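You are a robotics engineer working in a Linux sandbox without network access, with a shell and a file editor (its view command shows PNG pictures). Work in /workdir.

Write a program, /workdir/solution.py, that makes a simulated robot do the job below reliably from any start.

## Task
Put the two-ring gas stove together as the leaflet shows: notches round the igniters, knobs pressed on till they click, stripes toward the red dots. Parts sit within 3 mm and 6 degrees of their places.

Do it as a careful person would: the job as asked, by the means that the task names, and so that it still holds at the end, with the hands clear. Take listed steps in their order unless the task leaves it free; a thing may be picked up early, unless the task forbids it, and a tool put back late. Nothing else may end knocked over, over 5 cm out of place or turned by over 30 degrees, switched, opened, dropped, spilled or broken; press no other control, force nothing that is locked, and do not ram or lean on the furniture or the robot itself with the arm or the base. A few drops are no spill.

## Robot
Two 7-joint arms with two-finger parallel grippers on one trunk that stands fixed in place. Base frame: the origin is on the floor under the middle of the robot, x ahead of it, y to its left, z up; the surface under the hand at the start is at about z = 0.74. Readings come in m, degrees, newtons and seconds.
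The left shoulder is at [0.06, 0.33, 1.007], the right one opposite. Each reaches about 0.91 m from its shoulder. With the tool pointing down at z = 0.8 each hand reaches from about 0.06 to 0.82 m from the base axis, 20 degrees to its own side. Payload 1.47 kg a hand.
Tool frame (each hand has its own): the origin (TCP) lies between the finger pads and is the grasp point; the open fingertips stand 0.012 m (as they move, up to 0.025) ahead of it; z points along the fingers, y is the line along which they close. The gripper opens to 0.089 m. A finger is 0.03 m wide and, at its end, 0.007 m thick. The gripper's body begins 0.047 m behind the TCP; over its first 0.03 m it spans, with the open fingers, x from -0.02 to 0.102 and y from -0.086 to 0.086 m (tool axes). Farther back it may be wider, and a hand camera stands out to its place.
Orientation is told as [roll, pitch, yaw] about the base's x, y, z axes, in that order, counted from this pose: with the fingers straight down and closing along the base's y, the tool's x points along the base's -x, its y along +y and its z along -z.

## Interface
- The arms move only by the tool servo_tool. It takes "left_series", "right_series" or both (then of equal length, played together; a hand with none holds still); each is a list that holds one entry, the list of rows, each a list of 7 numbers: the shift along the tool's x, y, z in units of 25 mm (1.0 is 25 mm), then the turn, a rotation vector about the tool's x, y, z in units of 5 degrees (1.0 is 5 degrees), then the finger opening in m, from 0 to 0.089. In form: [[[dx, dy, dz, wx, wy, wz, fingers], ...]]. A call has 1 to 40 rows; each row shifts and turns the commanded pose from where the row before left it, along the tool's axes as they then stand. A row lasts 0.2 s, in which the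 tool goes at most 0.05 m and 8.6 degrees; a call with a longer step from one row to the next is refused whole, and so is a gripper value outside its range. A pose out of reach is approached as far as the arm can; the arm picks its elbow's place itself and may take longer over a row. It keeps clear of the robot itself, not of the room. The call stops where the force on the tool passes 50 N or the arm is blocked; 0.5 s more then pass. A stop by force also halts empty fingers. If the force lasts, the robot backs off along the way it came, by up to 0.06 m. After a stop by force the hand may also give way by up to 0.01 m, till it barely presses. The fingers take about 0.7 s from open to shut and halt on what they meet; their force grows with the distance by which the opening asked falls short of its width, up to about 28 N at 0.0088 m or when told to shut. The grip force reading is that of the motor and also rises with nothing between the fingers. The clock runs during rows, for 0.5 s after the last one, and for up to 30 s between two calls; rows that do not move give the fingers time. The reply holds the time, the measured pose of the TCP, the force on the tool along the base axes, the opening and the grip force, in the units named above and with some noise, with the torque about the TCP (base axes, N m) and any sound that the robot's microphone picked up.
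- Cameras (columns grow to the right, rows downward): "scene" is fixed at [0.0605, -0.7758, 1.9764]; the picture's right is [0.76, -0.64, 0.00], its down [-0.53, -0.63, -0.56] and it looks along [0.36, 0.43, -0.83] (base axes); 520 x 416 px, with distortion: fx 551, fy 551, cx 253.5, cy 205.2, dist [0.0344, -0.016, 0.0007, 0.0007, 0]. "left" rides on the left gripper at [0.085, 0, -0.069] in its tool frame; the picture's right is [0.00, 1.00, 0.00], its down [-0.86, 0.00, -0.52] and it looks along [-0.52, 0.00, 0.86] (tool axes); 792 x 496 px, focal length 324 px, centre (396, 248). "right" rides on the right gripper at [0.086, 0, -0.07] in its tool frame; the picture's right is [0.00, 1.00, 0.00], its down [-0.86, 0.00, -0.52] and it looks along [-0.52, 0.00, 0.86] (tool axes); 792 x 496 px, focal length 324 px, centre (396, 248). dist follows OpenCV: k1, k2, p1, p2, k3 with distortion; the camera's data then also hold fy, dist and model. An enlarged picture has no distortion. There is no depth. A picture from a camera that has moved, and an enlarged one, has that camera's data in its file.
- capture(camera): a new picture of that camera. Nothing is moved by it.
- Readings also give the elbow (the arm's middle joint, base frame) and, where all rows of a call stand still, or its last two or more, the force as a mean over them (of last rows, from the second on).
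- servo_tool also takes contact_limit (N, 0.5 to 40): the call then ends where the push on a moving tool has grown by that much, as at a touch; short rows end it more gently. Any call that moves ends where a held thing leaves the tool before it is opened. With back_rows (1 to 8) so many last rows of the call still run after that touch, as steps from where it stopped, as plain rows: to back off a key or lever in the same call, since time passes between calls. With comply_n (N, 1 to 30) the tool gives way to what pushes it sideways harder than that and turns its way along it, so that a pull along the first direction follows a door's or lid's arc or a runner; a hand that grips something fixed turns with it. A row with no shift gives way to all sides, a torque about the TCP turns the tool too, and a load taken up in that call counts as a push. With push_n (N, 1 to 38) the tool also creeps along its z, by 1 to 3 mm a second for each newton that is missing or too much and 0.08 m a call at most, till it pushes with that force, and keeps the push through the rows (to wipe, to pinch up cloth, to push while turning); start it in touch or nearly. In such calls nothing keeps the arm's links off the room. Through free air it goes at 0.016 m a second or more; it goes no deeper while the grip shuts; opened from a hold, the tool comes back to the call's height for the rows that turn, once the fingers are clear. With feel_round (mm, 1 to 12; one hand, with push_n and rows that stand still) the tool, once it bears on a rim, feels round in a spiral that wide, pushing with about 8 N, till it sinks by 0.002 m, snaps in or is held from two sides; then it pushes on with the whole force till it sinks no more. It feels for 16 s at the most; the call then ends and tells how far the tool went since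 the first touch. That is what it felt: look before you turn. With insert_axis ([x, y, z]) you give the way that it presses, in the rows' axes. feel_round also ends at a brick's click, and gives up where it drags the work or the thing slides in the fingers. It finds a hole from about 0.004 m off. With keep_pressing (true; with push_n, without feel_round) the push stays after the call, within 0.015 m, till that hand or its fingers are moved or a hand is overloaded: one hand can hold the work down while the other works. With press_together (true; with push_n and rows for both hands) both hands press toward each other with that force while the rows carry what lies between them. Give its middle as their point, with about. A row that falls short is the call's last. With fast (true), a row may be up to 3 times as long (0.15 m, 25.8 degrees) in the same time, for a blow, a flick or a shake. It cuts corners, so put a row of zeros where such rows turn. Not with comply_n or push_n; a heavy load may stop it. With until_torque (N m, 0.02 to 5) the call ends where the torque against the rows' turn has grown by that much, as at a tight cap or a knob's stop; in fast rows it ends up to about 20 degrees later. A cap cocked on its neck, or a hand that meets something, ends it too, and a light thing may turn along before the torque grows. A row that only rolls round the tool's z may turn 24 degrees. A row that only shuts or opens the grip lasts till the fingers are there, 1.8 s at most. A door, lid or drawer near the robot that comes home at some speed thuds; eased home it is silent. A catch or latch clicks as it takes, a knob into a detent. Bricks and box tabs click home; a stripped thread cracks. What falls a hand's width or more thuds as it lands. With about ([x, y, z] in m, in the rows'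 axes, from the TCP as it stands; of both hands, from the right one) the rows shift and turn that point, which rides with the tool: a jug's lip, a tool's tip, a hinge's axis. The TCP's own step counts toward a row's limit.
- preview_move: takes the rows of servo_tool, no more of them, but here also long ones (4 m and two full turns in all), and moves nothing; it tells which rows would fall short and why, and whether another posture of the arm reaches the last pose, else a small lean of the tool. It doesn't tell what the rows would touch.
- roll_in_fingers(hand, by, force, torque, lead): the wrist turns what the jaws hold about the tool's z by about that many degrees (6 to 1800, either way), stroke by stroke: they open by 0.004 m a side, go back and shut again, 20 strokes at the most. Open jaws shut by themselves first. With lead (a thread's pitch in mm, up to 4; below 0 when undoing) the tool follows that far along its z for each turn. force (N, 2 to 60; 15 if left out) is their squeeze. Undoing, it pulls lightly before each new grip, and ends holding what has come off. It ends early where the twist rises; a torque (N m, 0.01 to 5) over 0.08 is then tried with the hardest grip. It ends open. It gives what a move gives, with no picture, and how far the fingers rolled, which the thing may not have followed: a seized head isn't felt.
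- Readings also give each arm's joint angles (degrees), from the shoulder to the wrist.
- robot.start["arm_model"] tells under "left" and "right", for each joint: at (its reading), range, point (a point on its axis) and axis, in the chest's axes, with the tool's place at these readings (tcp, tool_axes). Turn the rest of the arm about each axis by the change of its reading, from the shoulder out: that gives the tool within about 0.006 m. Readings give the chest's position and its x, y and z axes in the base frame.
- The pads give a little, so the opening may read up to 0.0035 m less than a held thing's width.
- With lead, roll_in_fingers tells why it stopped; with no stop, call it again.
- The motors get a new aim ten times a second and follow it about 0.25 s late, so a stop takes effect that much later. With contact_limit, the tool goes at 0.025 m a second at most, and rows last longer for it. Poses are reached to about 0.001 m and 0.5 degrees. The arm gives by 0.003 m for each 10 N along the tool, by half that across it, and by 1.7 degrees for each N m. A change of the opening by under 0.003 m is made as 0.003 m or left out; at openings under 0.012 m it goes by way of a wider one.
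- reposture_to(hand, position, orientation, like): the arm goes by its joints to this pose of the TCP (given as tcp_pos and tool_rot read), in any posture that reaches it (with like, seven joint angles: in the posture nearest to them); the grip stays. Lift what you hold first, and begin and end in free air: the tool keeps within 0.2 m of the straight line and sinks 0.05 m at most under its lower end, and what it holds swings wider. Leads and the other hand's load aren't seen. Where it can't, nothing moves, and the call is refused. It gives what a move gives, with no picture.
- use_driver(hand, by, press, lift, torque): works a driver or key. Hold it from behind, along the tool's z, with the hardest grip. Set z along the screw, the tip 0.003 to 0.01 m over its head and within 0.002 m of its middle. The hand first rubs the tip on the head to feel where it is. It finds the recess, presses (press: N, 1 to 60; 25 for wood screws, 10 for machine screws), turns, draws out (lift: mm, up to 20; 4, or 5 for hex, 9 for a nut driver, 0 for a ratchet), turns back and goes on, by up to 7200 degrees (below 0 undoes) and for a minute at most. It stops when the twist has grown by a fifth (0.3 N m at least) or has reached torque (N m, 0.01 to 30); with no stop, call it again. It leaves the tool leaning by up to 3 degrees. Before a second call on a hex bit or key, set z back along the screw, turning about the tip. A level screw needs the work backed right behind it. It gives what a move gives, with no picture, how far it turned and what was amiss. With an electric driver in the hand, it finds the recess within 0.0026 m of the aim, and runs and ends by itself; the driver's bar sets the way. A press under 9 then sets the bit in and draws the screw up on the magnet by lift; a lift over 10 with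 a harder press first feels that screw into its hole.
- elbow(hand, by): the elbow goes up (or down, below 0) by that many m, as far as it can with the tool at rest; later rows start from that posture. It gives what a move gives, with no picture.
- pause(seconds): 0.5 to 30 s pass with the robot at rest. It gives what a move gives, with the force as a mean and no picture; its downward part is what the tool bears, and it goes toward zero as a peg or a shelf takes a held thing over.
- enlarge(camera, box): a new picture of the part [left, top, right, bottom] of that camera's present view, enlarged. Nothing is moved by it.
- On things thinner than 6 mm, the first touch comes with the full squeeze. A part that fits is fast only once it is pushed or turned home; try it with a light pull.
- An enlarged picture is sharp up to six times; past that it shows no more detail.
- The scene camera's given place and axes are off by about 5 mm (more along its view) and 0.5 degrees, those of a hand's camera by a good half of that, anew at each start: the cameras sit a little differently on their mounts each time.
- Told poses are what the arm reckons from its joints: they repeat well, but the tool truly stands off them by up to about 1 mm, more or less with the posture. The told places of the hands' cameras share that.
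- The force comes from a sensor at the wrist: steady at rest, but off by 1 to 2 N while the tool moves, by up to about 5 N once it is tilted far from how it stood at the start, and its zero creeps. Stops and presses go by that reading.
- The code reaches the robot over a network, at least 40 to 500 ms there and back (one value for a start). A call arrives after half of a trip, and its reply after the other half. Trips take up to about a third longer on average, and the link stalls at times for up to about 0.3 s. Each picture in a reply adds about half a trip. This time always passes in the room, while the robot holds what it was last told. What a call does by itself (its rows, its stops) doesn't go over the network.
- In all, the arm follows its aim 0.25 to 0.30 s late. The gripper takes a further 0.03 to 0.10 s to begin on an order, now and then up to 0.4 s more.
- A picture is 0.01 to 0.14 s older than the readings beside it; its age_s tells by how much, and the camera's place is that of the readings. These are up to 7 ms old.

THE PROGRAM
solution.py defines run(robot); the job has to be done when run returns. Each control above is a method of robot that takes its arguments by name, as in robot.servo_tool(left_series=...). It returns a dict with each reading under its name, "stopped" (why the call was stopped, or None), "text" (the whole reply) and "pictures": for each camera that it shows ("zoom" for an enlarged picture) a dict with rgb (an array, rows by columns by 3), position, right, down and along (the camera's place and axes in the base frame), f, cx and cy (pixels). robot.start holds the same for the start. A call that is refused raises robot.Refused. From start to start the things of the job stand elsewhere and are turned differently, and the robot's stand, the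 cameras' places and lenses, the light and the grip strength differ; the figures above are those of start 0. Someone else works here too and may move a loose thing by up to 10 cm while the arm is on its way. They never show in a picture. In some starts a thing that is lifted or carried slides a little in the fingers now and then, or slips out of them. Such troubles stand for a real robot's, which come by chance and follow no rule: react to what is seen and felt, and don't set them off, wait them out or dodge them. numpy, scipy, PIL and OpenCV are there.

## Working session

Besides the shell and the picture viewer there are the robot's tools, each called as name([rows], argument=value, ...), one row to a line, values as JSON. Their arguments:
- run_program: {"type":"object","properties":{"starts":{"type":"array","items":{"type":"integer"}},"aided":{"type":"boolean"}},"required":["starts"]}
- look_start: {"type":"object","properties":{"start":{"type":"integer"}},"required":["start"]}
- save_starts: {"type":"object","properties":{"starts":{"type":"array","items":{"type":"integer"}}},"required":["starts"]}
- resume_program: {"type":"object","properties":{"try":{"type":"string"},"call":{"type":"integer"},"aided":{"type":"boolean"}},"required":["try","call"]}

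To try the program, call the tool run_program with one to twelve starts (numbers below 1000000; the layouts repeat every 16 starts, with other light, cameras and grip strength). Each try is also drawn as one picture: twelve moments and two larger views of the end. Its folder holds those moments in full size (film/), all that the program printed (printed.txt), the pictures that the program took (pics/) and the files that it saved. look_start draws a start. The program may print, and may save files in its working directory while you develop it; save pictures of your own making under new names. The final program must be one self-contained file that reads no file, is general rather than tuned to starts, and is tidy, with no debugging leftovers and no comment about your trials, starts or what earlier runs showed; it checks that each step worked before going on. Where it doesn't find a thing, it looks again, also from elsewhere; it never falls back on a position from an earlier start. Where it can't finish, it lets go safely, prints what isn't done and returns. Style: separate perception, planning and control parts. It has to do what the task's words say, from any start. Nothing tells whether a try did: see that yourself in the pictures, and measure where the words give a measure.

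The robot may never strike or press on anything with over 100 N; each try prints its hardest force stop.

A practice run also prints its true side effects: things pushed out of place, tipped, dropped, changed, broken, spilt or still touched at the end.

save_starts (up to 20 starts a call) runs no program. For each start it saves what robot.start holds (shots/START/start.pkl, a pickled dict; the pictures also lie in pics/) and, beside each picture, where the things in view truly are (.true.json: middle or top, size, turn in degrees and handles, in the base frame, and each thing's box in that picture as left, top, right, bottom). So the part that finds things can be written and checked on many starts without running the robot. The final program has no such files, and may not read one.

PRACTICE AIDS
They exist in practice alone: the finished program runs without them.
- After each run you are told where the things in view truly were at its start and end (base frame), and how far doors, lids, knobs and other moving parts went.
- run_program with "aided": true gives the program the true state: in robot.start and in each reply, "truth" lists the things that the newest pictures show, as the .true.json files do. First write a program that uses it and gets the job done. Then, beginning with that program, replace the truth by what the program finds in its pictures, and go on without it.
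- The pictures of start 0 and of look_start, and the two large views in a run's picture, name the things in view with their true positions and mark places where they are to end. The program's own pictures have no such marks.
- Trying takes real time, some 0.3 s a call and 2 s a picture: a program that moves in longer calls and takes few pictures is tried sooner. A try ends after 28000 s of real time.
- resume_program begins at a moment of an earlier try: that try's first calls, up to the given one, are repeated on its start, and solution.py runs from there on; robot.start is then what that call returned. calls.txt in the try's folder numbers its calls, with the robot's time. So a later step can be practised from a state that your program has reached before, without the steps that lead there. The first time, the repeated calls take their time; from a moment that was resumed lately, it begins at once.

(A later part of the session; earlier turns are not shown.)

View /workdir/tmp/scenes.png

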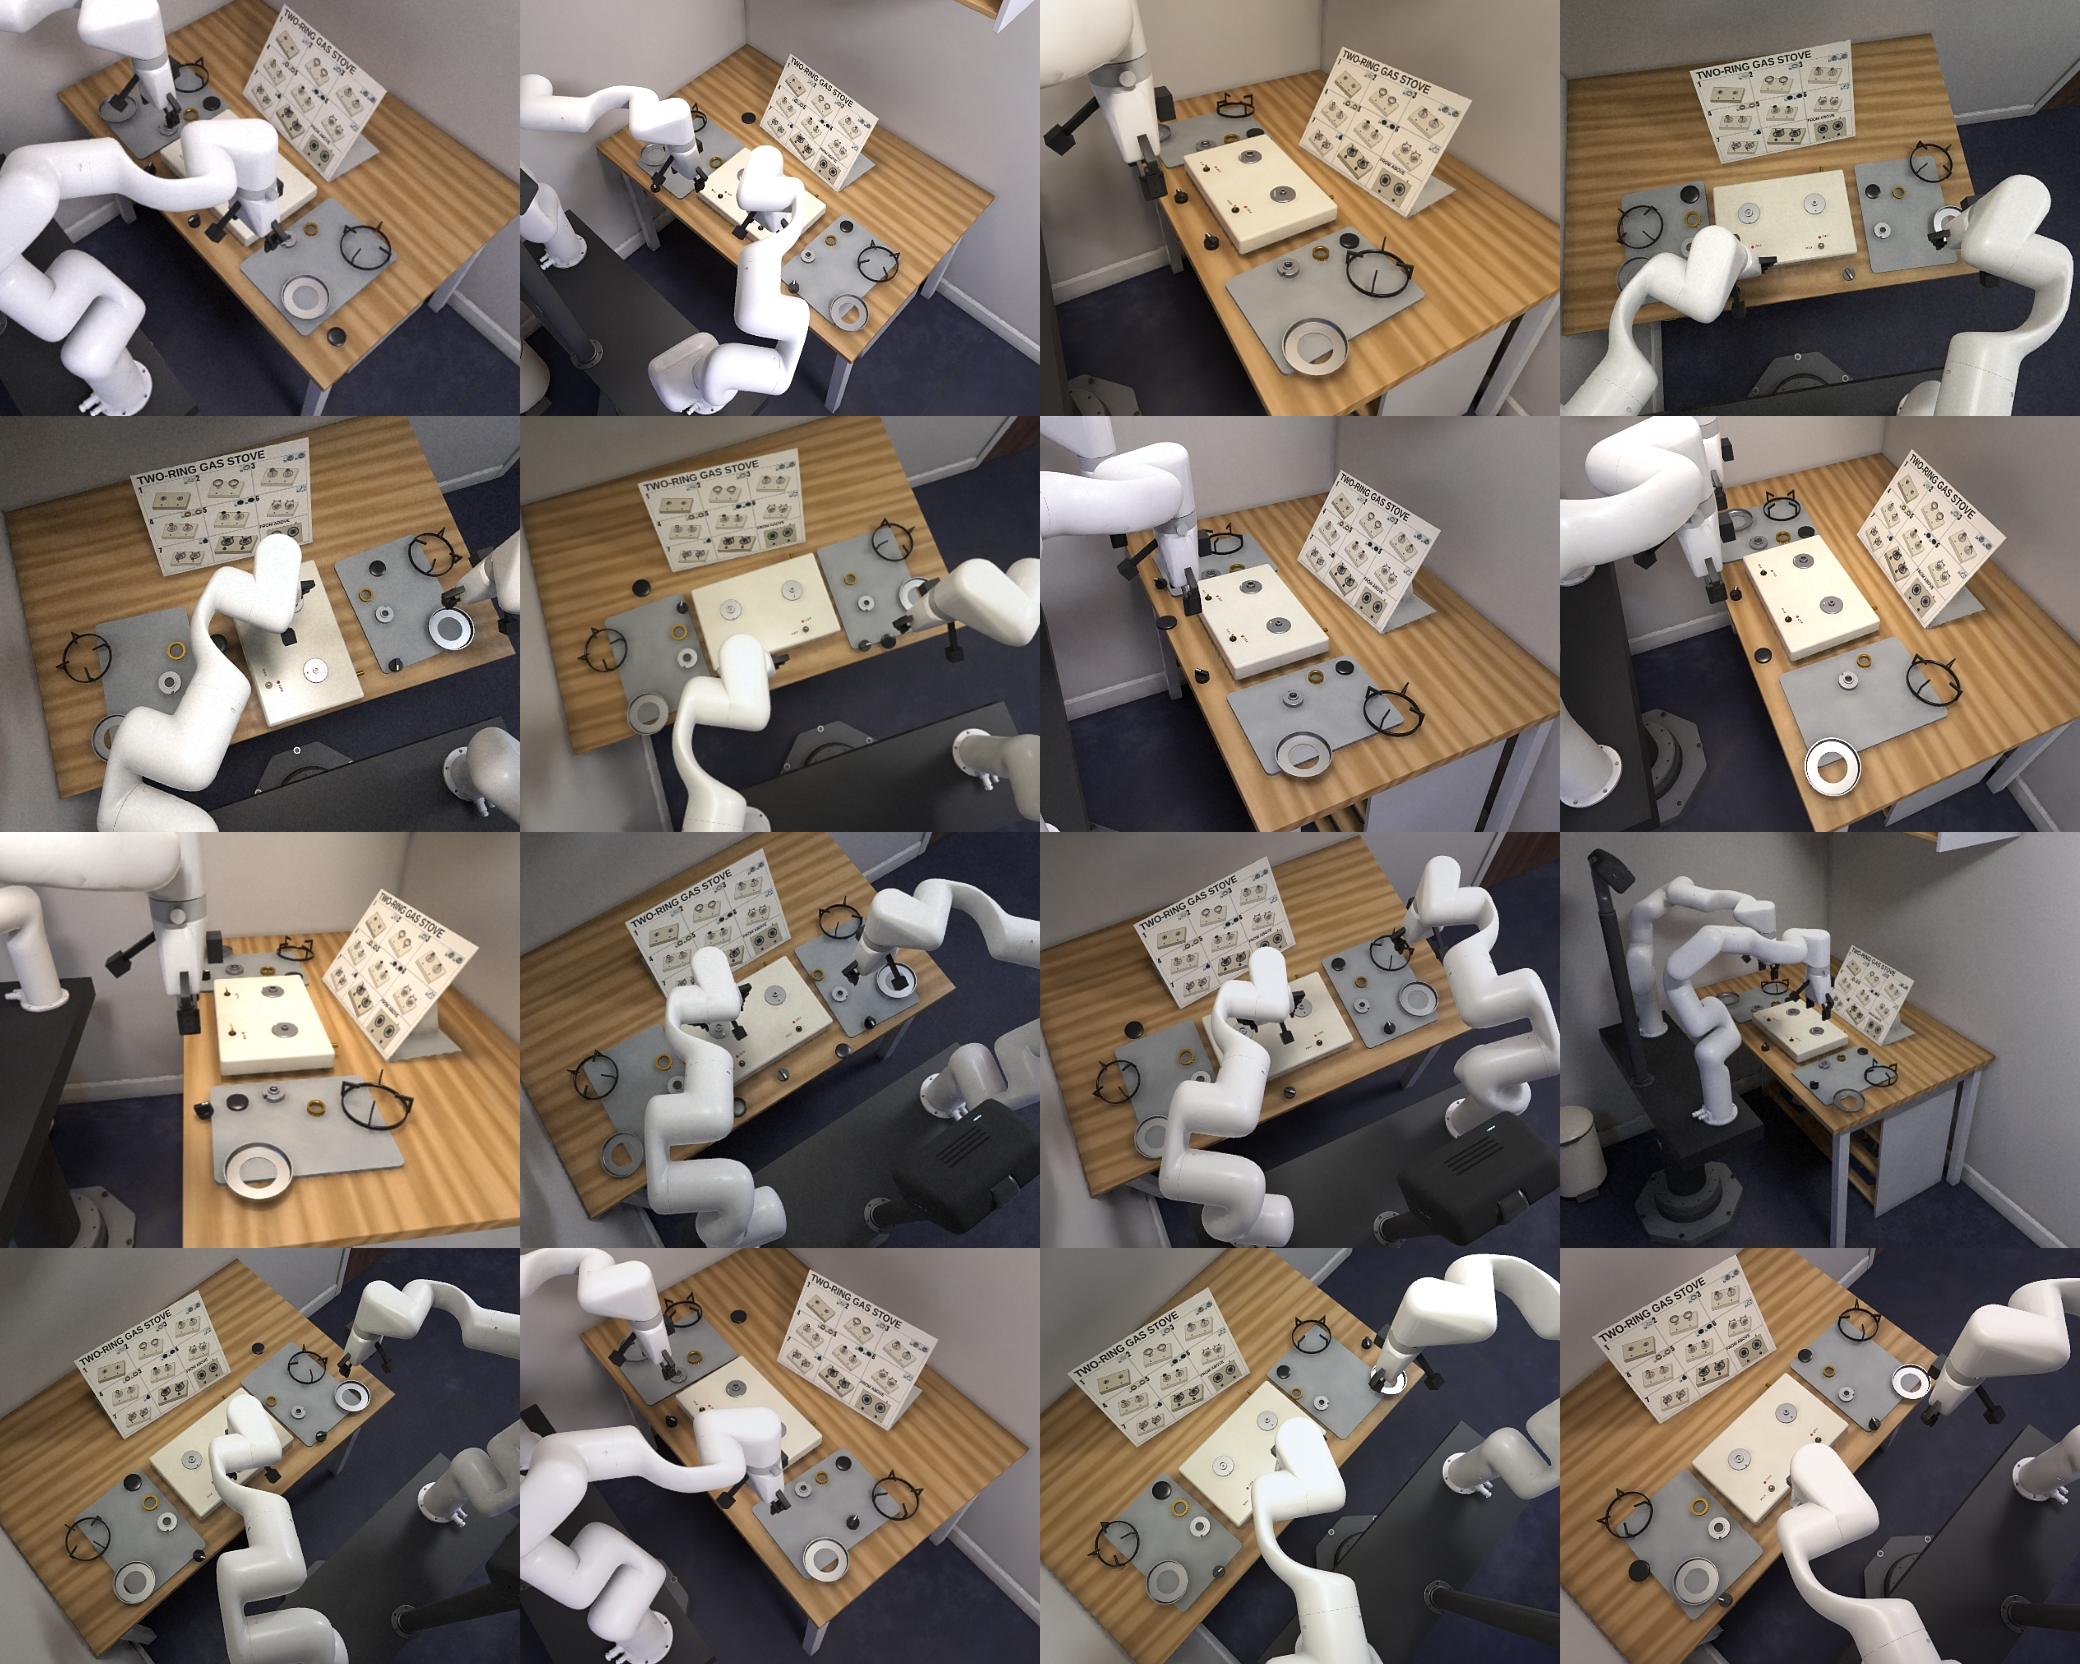

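look_start(start=4)

```text
time: 0.0
left_tcp_pos: [0.5365, 0.0288, 1.0096]
left_tool_rot: [-0.1, -0.1, 0.0]
left_ft_force: [0.0, 0.0, 0.0]
left_moment: [0.0, 0.0, 0.0]
left_grip_width: 0.0888
left_grasp_force: 0.1
left_joint angles: [4.7, 19.8, 33.7, 88.0, -11.2, 75.5, -140.4]
left_elbow: [0.1978, 0.29, 1.2681]
right_tcp_pos: [0.4326, -0.3667, 1.0214]
right_tool_rot: [0.0, -0.1, 0.0]
right_ft_force: [0.0, 0.0, 0.0]
right_moment: [0.0, 0.0, 0.0]
right_grip_width: 0.0888
right_grasp_force: 0.0
right_joint angles: [-56.7, -28.7, 42.0, 127.4, 19.4, 75.4, 156.6]
right_elbow: [0.031, -0.222, 1.2831]
chest position: [-0.0002, 0.0001, 1.007]
chest axes: [[1.0, 0.0, 0.0], [0.0, 1.0, 0.0], [0.0, 0.0, 1.0]]
pictures: runs/002_start4/pics/000_scene.png, runs/002_start4/pics/000_right.png, runs/002_start4/pics/000_left.png
```

View /workdir/runs/002_start4/pics/000_left.png

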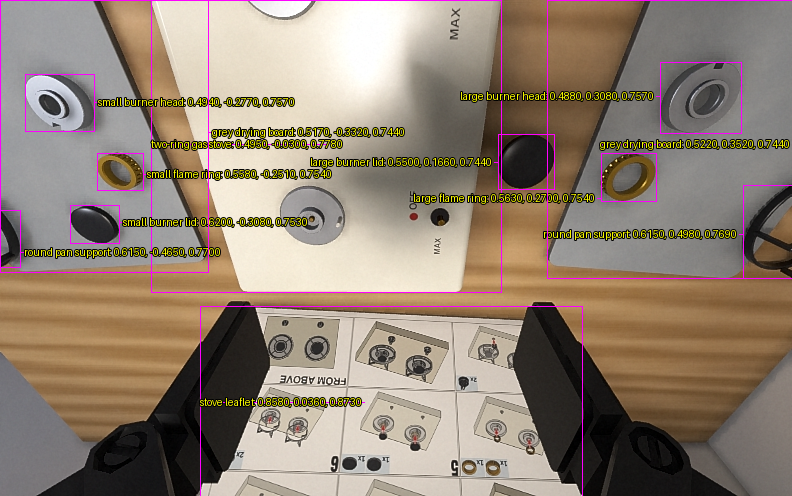

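View /workdir/shots/4/pics/000_left.png

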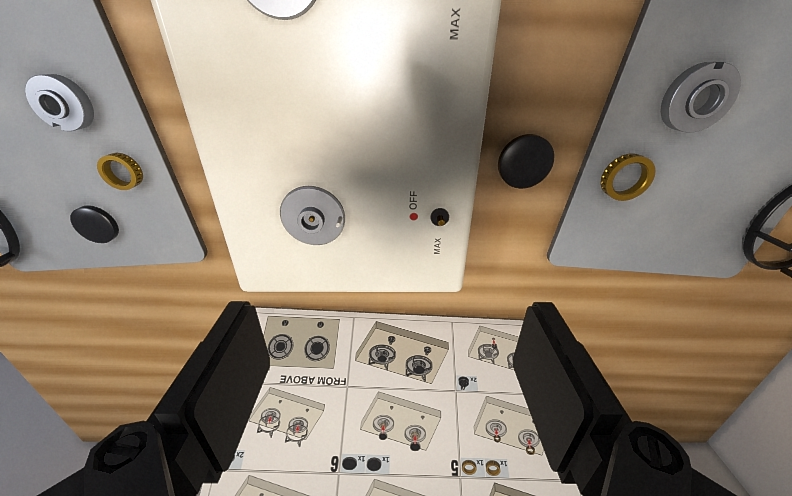

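```bash
cd /workdir; mkdir -p dev; cat > dev/common.py <<'EOF'
import numpy as np, cv2, pickle, math
from scipy.spatial.transform import Rotation as Rot
R0=np.diag([-1.,1.,-1.])
def rpy2R(r): return Rot.from_euler('xyz',r,degrees=True).as_matrix()@R0
def R2rpy(R): return Rot.from_matrix(R@R0).as_euler('xyz',degrees=True)
class Arm:
    def __init__(s,robot,side):
        s.r=robot; s.side=side; s.last=robot.start; s.grip=min(0.089,robot.start[side+'_grip_width']); s.sync(robot.start)
    def sync(s,rep):
        s.last=rep; s.p=np.array(rep[s.side+'_tcp_pos']); s.R=rpy2R(rep[s.side+'_tool_rot'])
    def rows(s,p,R,grip=None,step=0.04,turn=8.0):
        if grip is not None: s.grip=grip
        p=np.array(p,float)
        rv=Rot.from_matrix(s.R.T@R).as_rotvec()
        n=max(1,int(math.ceil(max(np.linalg.norm(p-s.p)/step,np.degrees(np.linalg.norm(rv))/turn))))
        out=[];Rc=s.R.copy()
        for i in range(n):
            d=Rc.T@(p-s.p)/n
            out.append([*(d/0.025),*(np.degrees(rv/n)/5),s.grip]); Rc=Rc@Rot.from_rotvec(rv/n).as_matrix()
        return [[float(v) for v in r] for r in out]
    def move(s,p,R=None,grip=None,step=0.04,turn=8.0,hold=1,**kw):
        if R is None: R=s.R
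        rows=s.rows(p,R,grip,step,turn)+[[0,0,0,0,0,0,s.grip]]*hold
        while rows:
            rep=s.r.servo_tool(**{s.side+'_series':[rows[:40]]},**kw); rows=rows[40:]
            if rep['stopped']: break
        s.sync(rep)
        print(s.side,'->',np.round(p,4),'at',s.p,rep[s.side+'_tool_rot'],'F',rep[s.side+'_ft_force'],'w',rep[s.side+'_grip_width'],rep['stopped'],'t',rep['time'], 'pics',list(rep.get('pictures',{})))
        return rep
def proj(c,P):
    d=np.asarray(P,float)-c['position']
    z=d@c['along']
    return np.stack([c['cx']+c['f']*(d@c['right'])/z,c['cy']+c['f']*(d@c['down'])/z],-1)
CAM=np.array([0.085,0,-0.069]); ALONG=np.array([-0.5175,0,0.8557])
def look_pose(target,dist,rpy):
    R=rpy2R(rpy); return np.array(target)-R@ALONG*dist-R@CAM,R
def zoom(robot,side,c,P,half):
    u=proj(c,P); z=(np.asarray(P)-c['position'])@c['along']; h=half*c['f']/z
    box=[int(max(0,u[0]-h*1.3)),int(max(0,u[1]-h)),int(min(792,u[0]+h*1.3)),int(min(496,u[1]+h))]
    rep=robot.enlarge(camera=side,box=box)
    return rep['pictures']['zoom']
EOF
cat dev/common.py > solution.py; cat >> solution.py <<'EOF'
def run(robot):
    L=Arm(robot,'left');Rr=Arm(robot,'right')
    print(robot.start.keys())
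    rep=L.move([0.55,0.0,1.08],rpy2R([0,-30,0]))
    print(rep['text']); print(rep.keys())
    rep=robot.capture(camera='left'); print(rep['text'])
    c=rep['pictures']['left']
    for box in ([250,100,550,330],[250,100,400,215],[400,100,550,215],[250,200,400,315],[400,200,550,315]):
        rep=robot.enlarge(camera='left',box=box); z=rep['pictures']['zoom']
        print(box,{k:(v if k!='rgb' else v.shape) for k,v in z.items()}, rep['time'])
    print(rep['text'])
EOF
```

```text
(no output)
```

run_program(starts=[0], aided=true)

```text
start 0: the program crashed; ended at 2 s after 3 calls; force stops 0; side effects: none; picture: runs/003_start0/film.png
truly, at the start (base frame, m): two-ring gas stove middle [0.627, -0.05, 0.778], turned -90.0 degrees; drip dish middle [0.503, 0.383, 0.755], turned -101.0 degrees; large burner head middle [0.574, 0.221, 0.757], turned -126.0 degrees; large flame ring middle [0.656, 0.22, 0.754], turned -91.0 degrees; large burner lid middle [0.734, 0.219, 0.753], turned -91.0 degrees; round pan support middle [0.749, 0.354, 0.772], turned -36.0 degrees; drip dish middle [0.511, -0.437, 0.755], turned -90.0 degrees; small burner head middle [0.586, -0.29, 0.757], turned -64.0 degrees; small flame ring middle [0.653, -0.307, 0.754], turned -90.0 degrees; small burner lid middle [0.501, -0.553, 0.744], turned 20.0 degrees; round pan support middle [0.721, -0.435, 0.772], turned 146.0 degrees; stove knob middle [0.447, 0.131, 0.753], turned -57.0 degrees; stove knob middle [0.439, -0.086, 0.753], turned 93.0 degrees; grey drying board middle [0.606, -0.385, 0.744], turned -90.0 degrees; grey drying board middle [0.611, 0.299, 0.744], turned -91.0 degrees
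truly, at the end (base frame, m): two-ring gas stove middle [0.627, -0.05, 0.778], turned -90.0 degrees; drip dish middle [0.503, 0.383, 0.755], turned -101.0 degrees; large burner head middle [0.574, 0.221, 0.757], turned -126.0 degrees; large flame ring middle [0.656, 0.22, 0.754], turned -91.0 degrees; large burner lid middle [0.734, 0.219, 0.753], turned -91.0 degrees; round pan support middle [0.749, 0.354, 0.772], turned -36.0 degrees; drip dish middle [0.511, -0.437, 0.755], turned -90.0 degrees; small burner head middle [0.586, -0.29, 0.757], turned -64.0 degrees; small flame ring middle [0.653, -0.307, 0.754], turned -90.0 degrees; small burner lid middle [0.501, -0.553, 0.744], turned 20.0 degrees; round pan support middle [0.721, -0.435, 0.772], turned 146.0 degrees; stove knob middle [0.447, 0.131, 0.753], turned -57.0 degrees; stove knob middle [0.439, -0.086, 0.753], turned 93.0 degrees; grey drying board middle [0.606, -0.385, 0.744], turned -90.0 degrees; stove leaflet middle [0.915, -0.022, 0.873], turned -95.0 degrees
dict_keys(['stopped', 'text', 'time', 'left_tcp_pos', 'left_tool_rot', 'left_ft_force', 'left_moment', 'left_grip_width', 'left_grasp_force', 'left_joint angles', 'left_elbow', 'right_tcp_pos', 'right_tool_rot', 'right_ft_force', 'right_moment', 'right_grip_width', 'right_grasp_force', 'right_joint angles', 'right_elbow', 'chest position', 'chest axes', 'truth', 'pictures', 'arm_model'])
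left -> [0.55 0.   1.08] at [ 5.4980e-01 -3.0000e-04  1.0802e+00] [0.2, -29.8, -0.3] F [0.2, 0.2, 0.0] w 0.0887 None t 1.6 pics []
time: 1.6
left_tcp_pos: [0.5498, -0.0003, 1.0802]
left_tool_rot: [0.2, -29.8, -0.3]
left_ft_force: [0.2, 0.2, 0.0]
left_moment: [-0.04, 0.02, 0.01]
left_grip_width: 0.0887
left_grasp_force: 0.0
left_joint angles: [28.6, 4.2, 11.6, 102.6, -25.0, 52.3, -128.4]
left_elbow: [0.119, 0.2858, 1.295]
right_tcp_pos: [0.4223, -0.3548, 1.0608]
right_tool_rot: [0.0, 0.0, 0.0]
right_ft_force: [0.2, 0.0, -0.1]
right_moment: [0.0, 0.02, 0.0]
right_grip_width: 0.0887
right_grasp_force: 0.1
right_joint angles: [-66.3, -36.9, 45.9, 122.3, 25.6, 85.7, 151.2]
right_elbow: [0.0361, -0.1809, 1.263]
left joints allow a turn about the tool's z of: [40.0, -300.0]
chest position: [0.0, -0.0, 1.007]
chest axes: [[1.0, 0.0, 0.0], [0.0, 1.0, 0.0], [0.0, 0.0, 1.0]]
dict_keys(['stopped', 'text', 'time', 'left_tcp_pos', 'left_tool_rot', 'left_ft_force', 'left_moment', 'left_grip_width', 'left_grasp_force', 'left_joint angles', 'left_elbow', 'right_tcp_pos', 'right_tool_rot', 'right_ft_force', 'right_moment', 'right_grip_width', 'right_grasp_force', 'right_joint angles', 'right_elbow', "left joints allow a turn about the tool's z of", 'chest position', 'chest axes', 'truth', 'pictures'])
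taken
Traceback (most recent call last):
  File "solution.py", line 51, in run
    print(box,{k:(v if k!='rgb' else v.shape) for k,v in z.items()}, rep['time'])
                                                                     ~~~^^^^^^^^
KeyError: 'time'
```

```bash
cd /workdir; ls -R runs/003_start0; cat runs/003_start0/calls.txt; cat runs/003_start0/pics/*zoom*.json; sed -i "s/, rep\['time'\])$/)/" solution.py; tail -4 solution.py
```

```text
runs/003_start0:
calls.txt
film
film.png
pics
printed.txt
solution.py

runs/003_start0/film:
00_0s.png
01_0s.png
02_0s.png
03_0s.png
04_0s.png
05_0s.png
06_2s.png
07_2s.png
08_2s.png
09_2s.png
10_2s.png
11_2s.png

runs/003_start0/pics:
000_left.json
000_left.png
000_right.json
000_right.png
000_scene.json
000_scene.png
002_left.json
002_left.png
003_zoom.json
003_zoom.png
1 1.6 s servo_tool
2 1.6 s capture
3 1.7 s enlarge
{"position": [0.4419, 0.0015, 1.0973], "right": [0.0028, 1.0, 0.0041], "down": [0.4851, -0.005, 0.8744], "along": [0.8744, -0.0005, -0.4852], "f": 697.6, "cx": 387.4, "cy": 319.2, "age_s": 0.026}    for box in ([250,100,550,330],[250,100,400,215],[400,100,550,215],[250,200,400,315],[400,200,550,315]):
        rep=robot.enlarge(camera='left',box=box); z=rep['pictures']['zoom']
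        print(box,{k:(v if k!='rgb' else v.shape) for k,v in z.items()})
    print(rep['text'])
```

run_program(starts=[0])

```text
start 0: the program ran to its end; ended at 2 s after 7 calls; force stops 0; side effects: none; picture: runs/004_start0/film.png
truly, at the start (base frame, m): two-ring gas stove middle [0.627, -0.05, 0.778], turned -90.0 degrees; drip dish middle [0.503, 0.383, 0.755], turned -101.0 degrees; large burner head middle [0.574, 0.221, 0.757], turned -126.0 degrees; large flame ring middle [0.656, 0.22, 0.754], turned -91.0 degrees; large burner lid middle [0.734, 0.219, 0.753], turned -91.0 degrees; round pan support middle [0.749, 0.354, 0.772], turned -36.0 degrees; drip dish middle [0.511, -0.437, 0.755], turned -90.0 degrees; small burner head middle [0.586, -0.29, 0.757], turned -64.0 degrees; small flame ring middle [0.653, -0.307, 0.754], turned -90.0 degrees; small burner lid middle [0.501, -0.553, 0.744], turned 20.0 degrees; round pan support middle [0.721, -0.435, 0.772], turned 146.0 degrees; stove knob middle [0.447, 0.131, 0.753], turned -57.0 degrees; stove knob middle [0.439, -0.086, 0.753], turned 93.0 degrees; grey drying board middle [0.606, -0.385, 0.744], turned -90.0 degrees; grey drying board middle [0.611, 0.299, 0.744], turned -91.0 degrees
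truly, at the end (base frame, m): two-ring gas stove middle [0.627, -0.05, 0.778], turned -90.0 degrees; drip dish middle [0.503, 0.383, 0.755], turned -101.0 degrees; large burner head middle [0.574, 0.221, 0.757], turned -126.0 degrees; large flame ring middle [0.656, 0.22, 0.754], turned -91.0 degrees; large burner lid middle [0.734, 0.219, 0.753], turned -91.0 degrees; round pan support middle [0.749, 0.354, 0.772], turned -36.0 degrees; drip dish middle [0.511, -0.437, 0.755], turned -90.0 degrees; small burner head middle [0.586, -0.29, 0.757], turned -64.0 degrees; small flame ring middle [0.653, -0.307, 0.754], turned -90.0 degrees; small burner lid middle [0.501, -0.553, 0.744], turned 20.0 degrees; round pan support middle [0.721, -0.435, 0.772], turned 146.0 degrees; stove knob middle [0.447, 0.131, 0.753], turned -57.0 degrees; stove knob middle [0.439, -0.086, 0.753], turned 93.0 degrees; grey drying board middle [0.606, -0.385, 0.744], turned -90.0 degrees; stove leaflet middle [0.915, -0.022, 0.873], turned -95.0 degrees
, 0.02, 0.01]
left_grip_width: 0.0887
left_grasp_force: 0.0
left_joint angles: [28.6, 4.2, 11.6, 102.6, -25.0, 52.3, -128.4]
left_elbow: [0.119, 0.2858, 1.295]
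right_tcp_pos: [0.4223, -0.3548, 1.0608]
right_tool_rot: [0.0, 0.0, 0.0]
right_ft_force: [0.2, 0.0, -0.1]
right_moment: [0.0, 0.02, 0.0]
right_grip_width: 0.0887
right_grasp_force: 0.1
right_joint angles: [-66.3, -36.9, 45.9, 122.3, 25.6, 85.7, 151.2]
right_elbow: [0.0361, -0.1809, 1.263]
left joints allow a turn about the tool's z of: [40.0, -300.0]
chest position: [0.0, -0.0, 1.007]
chest axes: [[1.0, 0.0, 0.0], [0.0, 1.0, 0.0], [0.0, 0.0, 1.0]]
dict_keys(['stopped', 'text', 'time', 'left_tcp_pos', 'left_tool_rot', 'left_ft_force', 'left_moment', 'left_grip_width', 'left_grasp_force', 'left_joint angles', 'left_elbow', 'right_tcp_pos', 'right_tool_rot', 'right_ft_force', 'right_moment', 'right_grip_width', 'right_grasp_force', 'right_joint angles', 'right_elbow', "left joints allow a turn about the tool's z of", 'chest position', 'chest axes', 'pictures'])
taken
[250, 100, 550, 330] {'position': array([0.4419, 0.0015, 1.0973]), 'right': array([0.0028, 1.    , 0.0041]), 'down': array([ 0.4851, -0.005 ,  0.8744]), 'along': array([ 8.744e-01, -5.000e-04, -4.851e-01]), 'f': 697.6, 'cx': 387.4, 'cy': 319.2, 'age_s': 0.036, 'rgb': (496, 792, 3)}
[250, 100, 400, 215] {'position': array([0.4419, 0.0015, 1.0973]), 'right': array([0.0027, 1.    , 0.004 ]), 'down': array([ 0.485 , -0.0049,  0.8745]), 'along': array([ 8.745e-01, -5.000e-04, -4.850e-01]), 'f': 1395.1, 'cx': 702.2, 'cy': 638.3, 'age_s': 0.016, 'rgb': (496, 792, 3)}
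[400, 100, 550, 215] {'position': array([0.4419, 0.0015, 1.0973]), 'right': array([0.0027, 1.    , 0.004 ]), 'down': array([ 0.4849, -0.0048,  0.8745]), 'along': array([ 8.745e-01, -5.000e-04, -4.850e-01]), 'f': 1395.1, 'cx': 55.3, 'cy': 638.3, 'age_s': 0.029, 'rgb': (496, 792, 3)}
[250, 200, 400, 315] {'position': array([0.4419, 0.0015, 1.0973]), 'right': array([0.0027, 1.    , 0.0039]), 'down': array([ 0.4849, -0.0048,  0.8745]), 'along': array([ 8.745e-01, -5.000e-04, -4.849e-01]), 'f': 1395.1, 'cx': 702.2, 'cy': 207.0, 'age_s': 0.042, 'rgb': (496, 792, 3)}
[400, 200, 550, 315] {'position': array([0.4419, 0.0016, 1.0973]), 'right': array([0.0026, 1.    , 0.0039]), 'down': array([ 0.4849, -0.0047,  0.8745]), 'along': array([ 8.745e-01, -5.000e-04, -4.849e-01]), 'f': 1395.1, 'cx': 55.3, 'cy': 207.0, 'age_s': 0.045, 'rgb': (496, 792, 3)}
4.31 times; it has an f, cx and cy of its own
```

View /workdir/runs/003_start0/pics/003_zoom.png

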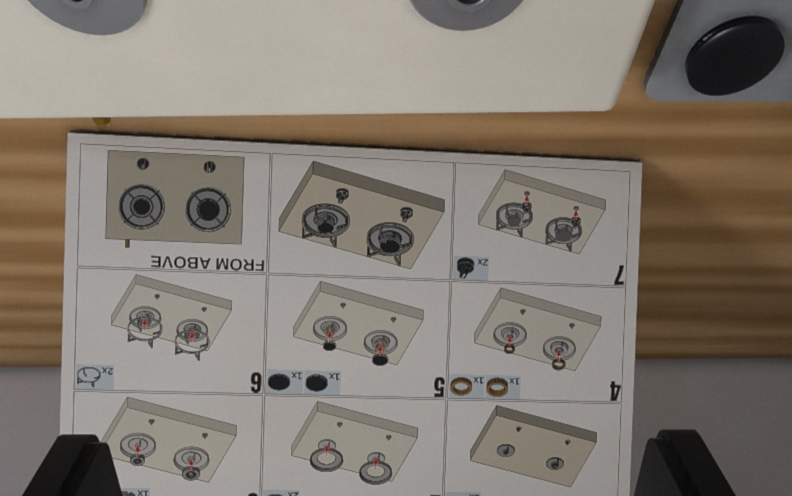

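```bash
cd /workdir; cat dev/common.py > solution.py; cat >> solution.py <<'EOF'
def run(robot):
    L=Arm(robot,'left');Rr=Arm(robot,'right')
    out={}
    rep=L.move([0.66,0.0,1.03],rpy2R([0,-40,0]))
    c=robot.capture(camera='left')['pictures']['left']; out['leaf']=c
    L.move([0.66,0.0,1.06],rpy2R([0,-45,0]))
    c=robot.capture(camera='left')['pictures']['left']; out['leaf2']=c
    k=0
    for y in (20,120,220):
        for x in (180,320,460):
            out[f'lz{k}']=robot.enlarge(camera='left',box=[x,y,x+176,y+110])['pictures']['zoom'];k+=1
    L.move([0.5,0.1,1.05],rpy2R([0,0,0]))
    T={'dish':([0.503,0.383,0.755],.07),'head':([0.574,0.221,0.757],.035),'ring':([0.656,0.22,0.754],.03),'lid':([0.734,0.219,0.753],.035),'sup':([0.749,0.354,0.772],.08),'knob':([0.447,0.131,0.753],.025),'seatL':([0.655,0.04,0.80],.045),'stemL':([0.535,0.04,0.80],.03)}
    for n,(P,h) in T.items():
        for j,pitch in enumerate((25,-15)):
            p,R=look_pose(P,0.26 if n in('dish','sup') else 0.21,[0,pitch,0])
            if n in('sup','lid') and j==0: p,R=look_pose(P,0.26,[0,10,0])
            L.move([*p[:2],max(p[2],0.88)],R)
            c=robot.capture(camera='left')['pictures']['left']; out[f'{n}{j}c']=c
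            out[f'{n}{j}']=zoom(robot,'left',c,P,h)
    pickle.dump(out,open('explore1.pkl','wb'))
EOF
```

```text
(no output)
```

run_program(starts=[0], aided=true)

```text
start 0: the program ran to its end; ended at 41 s after 62 calls; force stops 0; side effects: none; picture: runs/005_start0/film.png
truly, at the start (base frame, m): two-ring gas stove middle [0.627, -0.05, 0.778], turned -90.0 degrees; drip dish middle [0.503, 0.383, 0.755], turned -101.0 degrees; large burner head middle [0.574, 0.221, 0.757], turned -126.0 degrees; large flame ring middle [0.656, 0.22, 0.754], turned -91.0 degrees; large burner lid middle [0.734, 0.219, 0.753], turned -91.0 degrees; round pan support middle [0.749, 0.354, 0.772], turned -36.0 degrees; drip dish middle [0.511, -0.437, 0.755], turned -90.0 degrees; small burner head middle [0.586, -0.29, 0.757], turned -64.0 degrees; small flame ring middle [0.653, -0.307, 0.754], turned -90.0 degrees; small burner lid middle [0.501, -0.553, 0.744], turned 20.0 degrees; round pan support middle [0.721, -0.435, 0.772], turned 146.0 degrees; stove knob middle [0.447, 0.131, 0.753], turned -57.0 degrees; stove knob middle [0.439, -0.086, 0.753], turned 93.0 degrees; grey drying board middle [0.606, -0.385, 0.744], turned -90.0 degrees; grey drying board middle [0.611, 0.299, 0.744], turned -91.0 degrees
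truly, at the end (base frame, m): two-ring gas stove middle [0.627, -0.05, 0.778], turned -90.0 degrees; drip dish middle [0.503, 0.383, 0.755], turned -101.0 degrees; large burner head middle [0.574, 0.221, 0.757], turned -126.0 degrees; large flame ring middle [0.656, 0.22, 0.754], turned -91.0 degrees; large burner lid middle [0.734, 0.219, 0.753], turned -91.0 degrees; round pan support middle [0.749, 0.354, 0.772], turned -36.0 degrees; drip dish middle [0.511, -0.437, 0.755], turned -90.0 degrees; small burner head middle [0.586, -0.29, 0.757], turned -64.0 degrees; small flame ring middle [0.653, -0.307, 0.754], turned -90.0 degrees; small burner lid middle [0.501, -0.553, 0.744], turned 20.0 degrees; round pan support middle [0.721, -0.435, 0.772], turned 146.0 degrees; stove knob middle [0.447, 0.131, 0.753], turned -57.0 degrees; stove knob middle [0.439, -0.086, 0.753], turned 93.0 degrees; grey drying board middle [0.611, 0.299, 0.744], turned -91.0 degrees; grey drying board middle [0.606, -0.385, 0.744], turned -90.0 degrees; stove leaflet middle [0.915, -0.022, 0.873], turned -95.0 degrees
left -> [0.66 0.   1.03] at [6.6010e-01 1.0000e-04 1.0298e+00] [0.1, -39.9, -0.2] F [0.2, -0.5, 0.4] w 0.0887 None t 2.0 pics []
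left -> [0.66 0.   1.06] at [ 6.5970e-01 -3.0000e-04  1.0602e+00] [0.0, -44.8, 0.4] F [0.1, 0.1, -0.2] w 0.0887 None t 3.0 pics []
left -> [0.5  0.1  1.05] at [0.5007 0.1006 1.0499] [-0.1, -0.3, 0.0] F [-0.1, -0.3, -0.4] w 0.0887 None t 5.8 pics []
left -> [0.523 0.383 0.915] at [0.524  0.3837 0.9137] [-0.3, 25.1, -0.5] F [0.0, 0.1, -0.1] w 0.0887 None t 8.3 pics []
left -> [0.4154 0.383  0.8904] at [0.4149 0.3822 0.8904] [0.3, -15.2, 0.0] F [0.4, -0.1, 0.4] w 0.0887 None t 10.6 pics []
left -> [0.5993 0.221  0.88  ] at [0.6002 0.2207 0.8796] [-0.1, 25.3, 0.1] F [-0.2, -0.1, 0.0] w 0.0887 None t 13.1 pics []
left -> [0.5225 0.221  0.88  ] at [0.5223 0.2224 0.8799] [0.2, -15.2, -0.1] F [0.1, 0.1, 0.1] w 0.0887 None t 15.5 pics []
left -> [0.6813 0.22   0.88  ] at [0.6664 0.2197 0.8788] [0.1, 21.4, 0.1] F [0.2, 0.1, -0.1] w 0.0887 None t 17.6 pics []
left -> [0.6045 0.22   0.88  ] at [0.6042 0.2196 0.8806] [-0.3, -14.9, -0.1] F [0.0, 0.1, -0.1] w 0.0887 None t 19.7 pics []
left -> [0.7119 0.219  0.9128] at [0.7118 0.2212 0.9129] [0.1, 9.8, 0.4] F [-0.1, 1.0, -0.2] w 0.0887 None t 21.9 pics []
left -> [0.6825 0.219  0.88  ] at [0.683  0.2172 0.8806] [0.0, -14.9, -0.1] F [0.3, 0.2, 0.2] w 0.0887 None t 23.8 pics []
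left -> [0.7269 0.354  0.9318] at [0.7228 0.3464 0.9271] [-0.2, 8.4, 0.2] F [0.2, -0.1, -0.4] w 0.0887 None t 25.8 pics []
left -> [0.6614 0.354  0.9074] at [0.6611 0.3549 0.9071] [0.3, -14.8, -0.2] F [0.1, 0.1, 0.0] w 0.0887 None t 27.6 pics []
left -> [0.4723 0.131  0.88  ] at [0.4723 0.1312 0.8805] [-0.4, 24.8, -0.3] F [-0.1, 0.4, 0.3] w 0.0887 None t 30.2 pics []
left -> [0.3955 0.131  0.88  ] at [0.3956 0.1308 0.88  ] [0.3, -15.1, -0.1] F [0.4, 0.2, 0.2] w 0.0887 None t 32.1 pics []
left -> [0.6803 0.04   0.9103] at [0.63   0.0572 0.9035] [-0.2, 18.4, 0.1] F [-0.2, 0.0, -0.1] w 0.0887 None t 34.6 pics []
left -> [0.6035 0.04   0.9008] at [0.604  0.0397 0.902 ] [0.0, -15.1, 0.1] F [-0.3, 0.1, -0.3] w 0.0887 None t 36.7 pics []
left -> [0.5603 0.04   0.9103] at [0.5597 0.0401 0.9099] [-0.1, 25.0, 0.0] F [-0.2, 0.1, 0.0] w 0.0887 None t 38.8 pics []
left -> [0.4835 0.04   0.9008] at [0.4842 0.0407 0.9005] [0.0, -15.2, -0.3] F [0.2, 0.1, 0.1] w 0.0887 None t 41.0 pics []
```

```bash
cd /workdir; ls runs/005_start0; python3 -c "
import pickle,numpy as np,cv2,glob
o=pickle.load(open(glob.glob('runs/005_start0/**/explore1.pkl',recursive=True)[0],'rb'))
g=np.vstack([np.hstack([o[f'lz{3*r+c}']['rgb'][:,:] for c in range(3)]) for r in range(3)])
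cv2.imwrite('tmp/lz.png',cv2.resize(g[::-1,::-1,::-1],None,fx=.8,fy=.8,interpolation=cv2.INTER_AREA))
"
```

```text
calls.txt
explore1.pkl
film
film.png
pics
printed.txt
solution.py
```

View /workdir/tmp/lz.png

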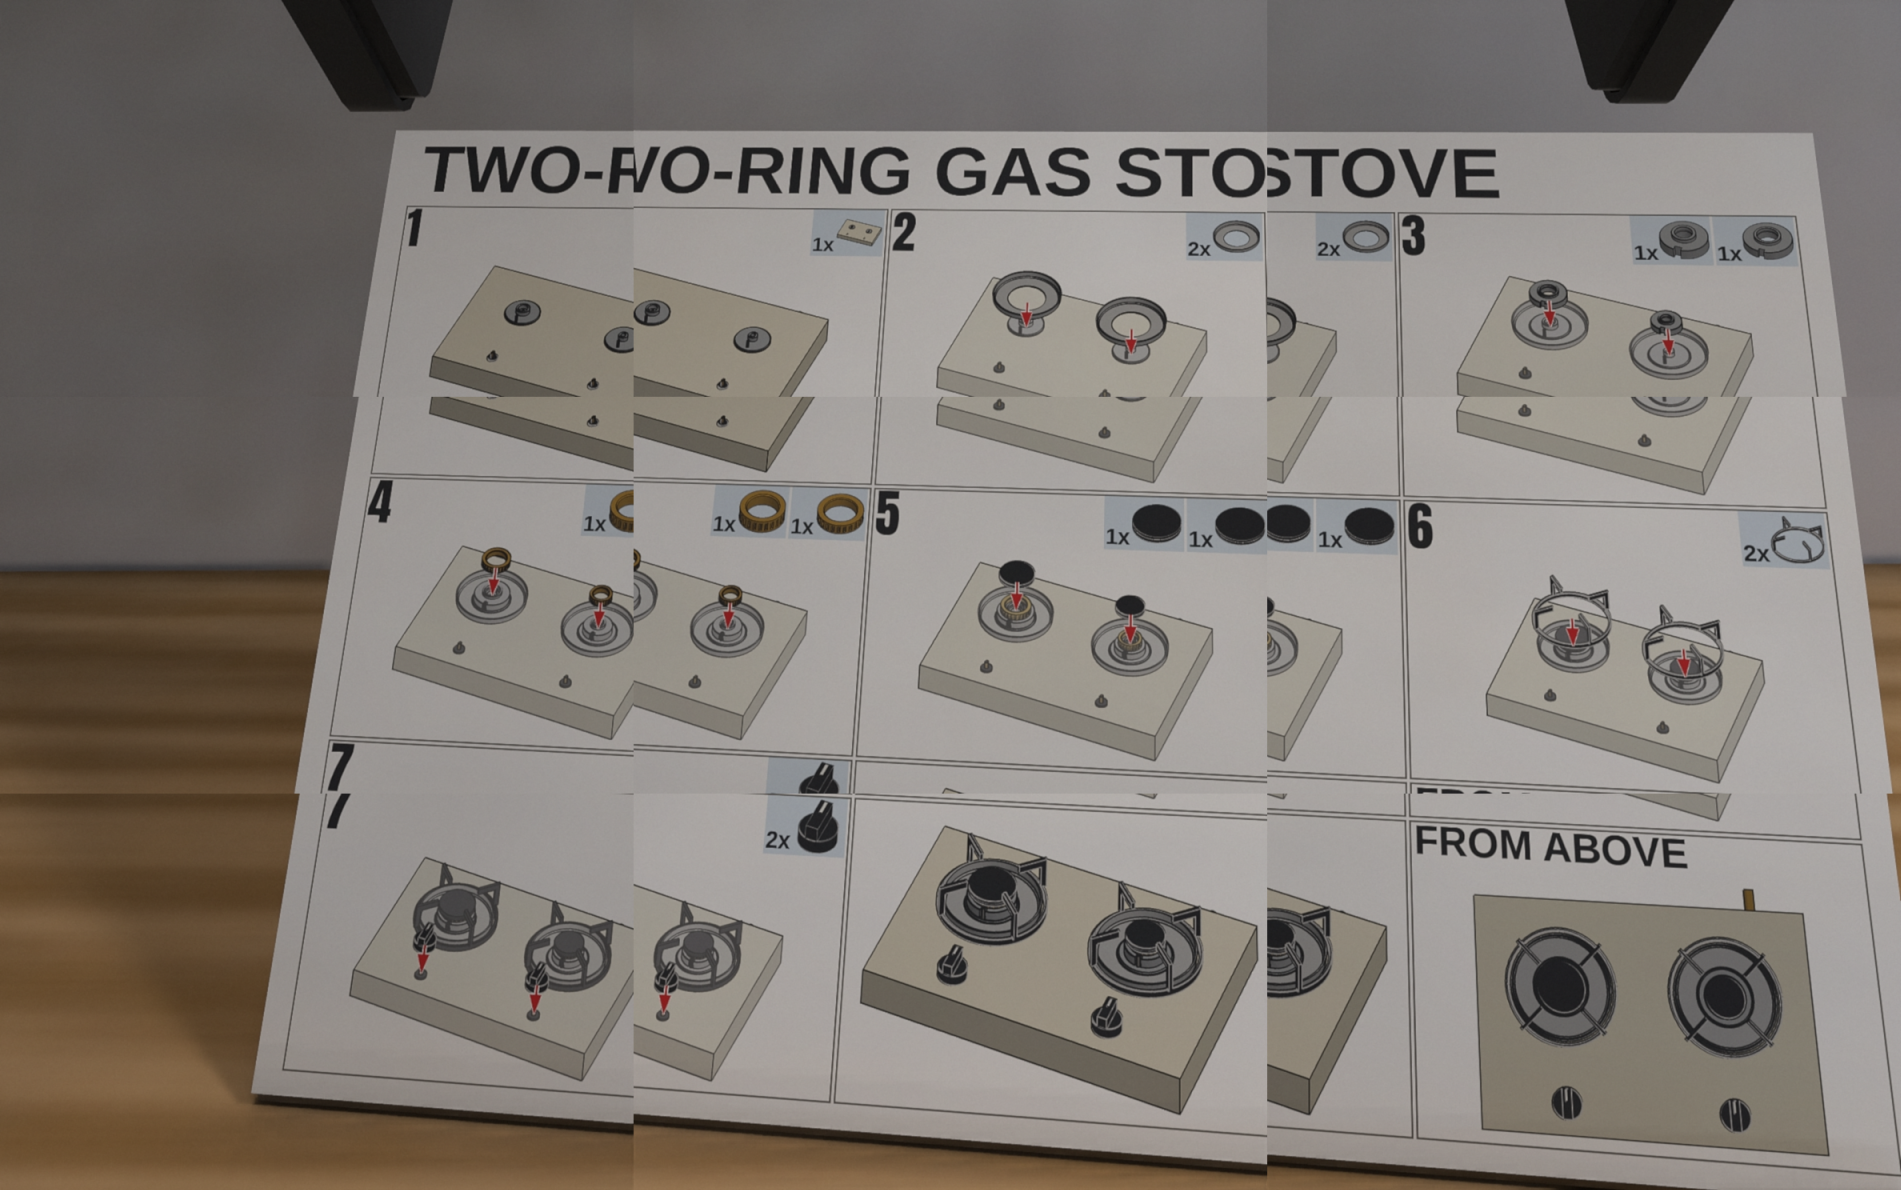

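```bash
cd /workdir; python3 -c "
import pickle,numpy as np,cv2,glob
o=pickle.load(open('runs/005_start0/explore1.pkl','rb'))
for k,ns in enumerate((['dish','head','ring','lid'],['sup','knob','seatL','stemL'])):
    g=np.vstack([np.hstack([o[f'{n}{j}']['rgb'] for j in range(2)]) for n in ns])
    cv2.imwrite(f'tmp/parts{k}.png',cv2.resize(g[...,::-1],None,fx=.85,fy=.85,interpolation=cv2.INTER_AREA))
"
```

```text
(no output)
```

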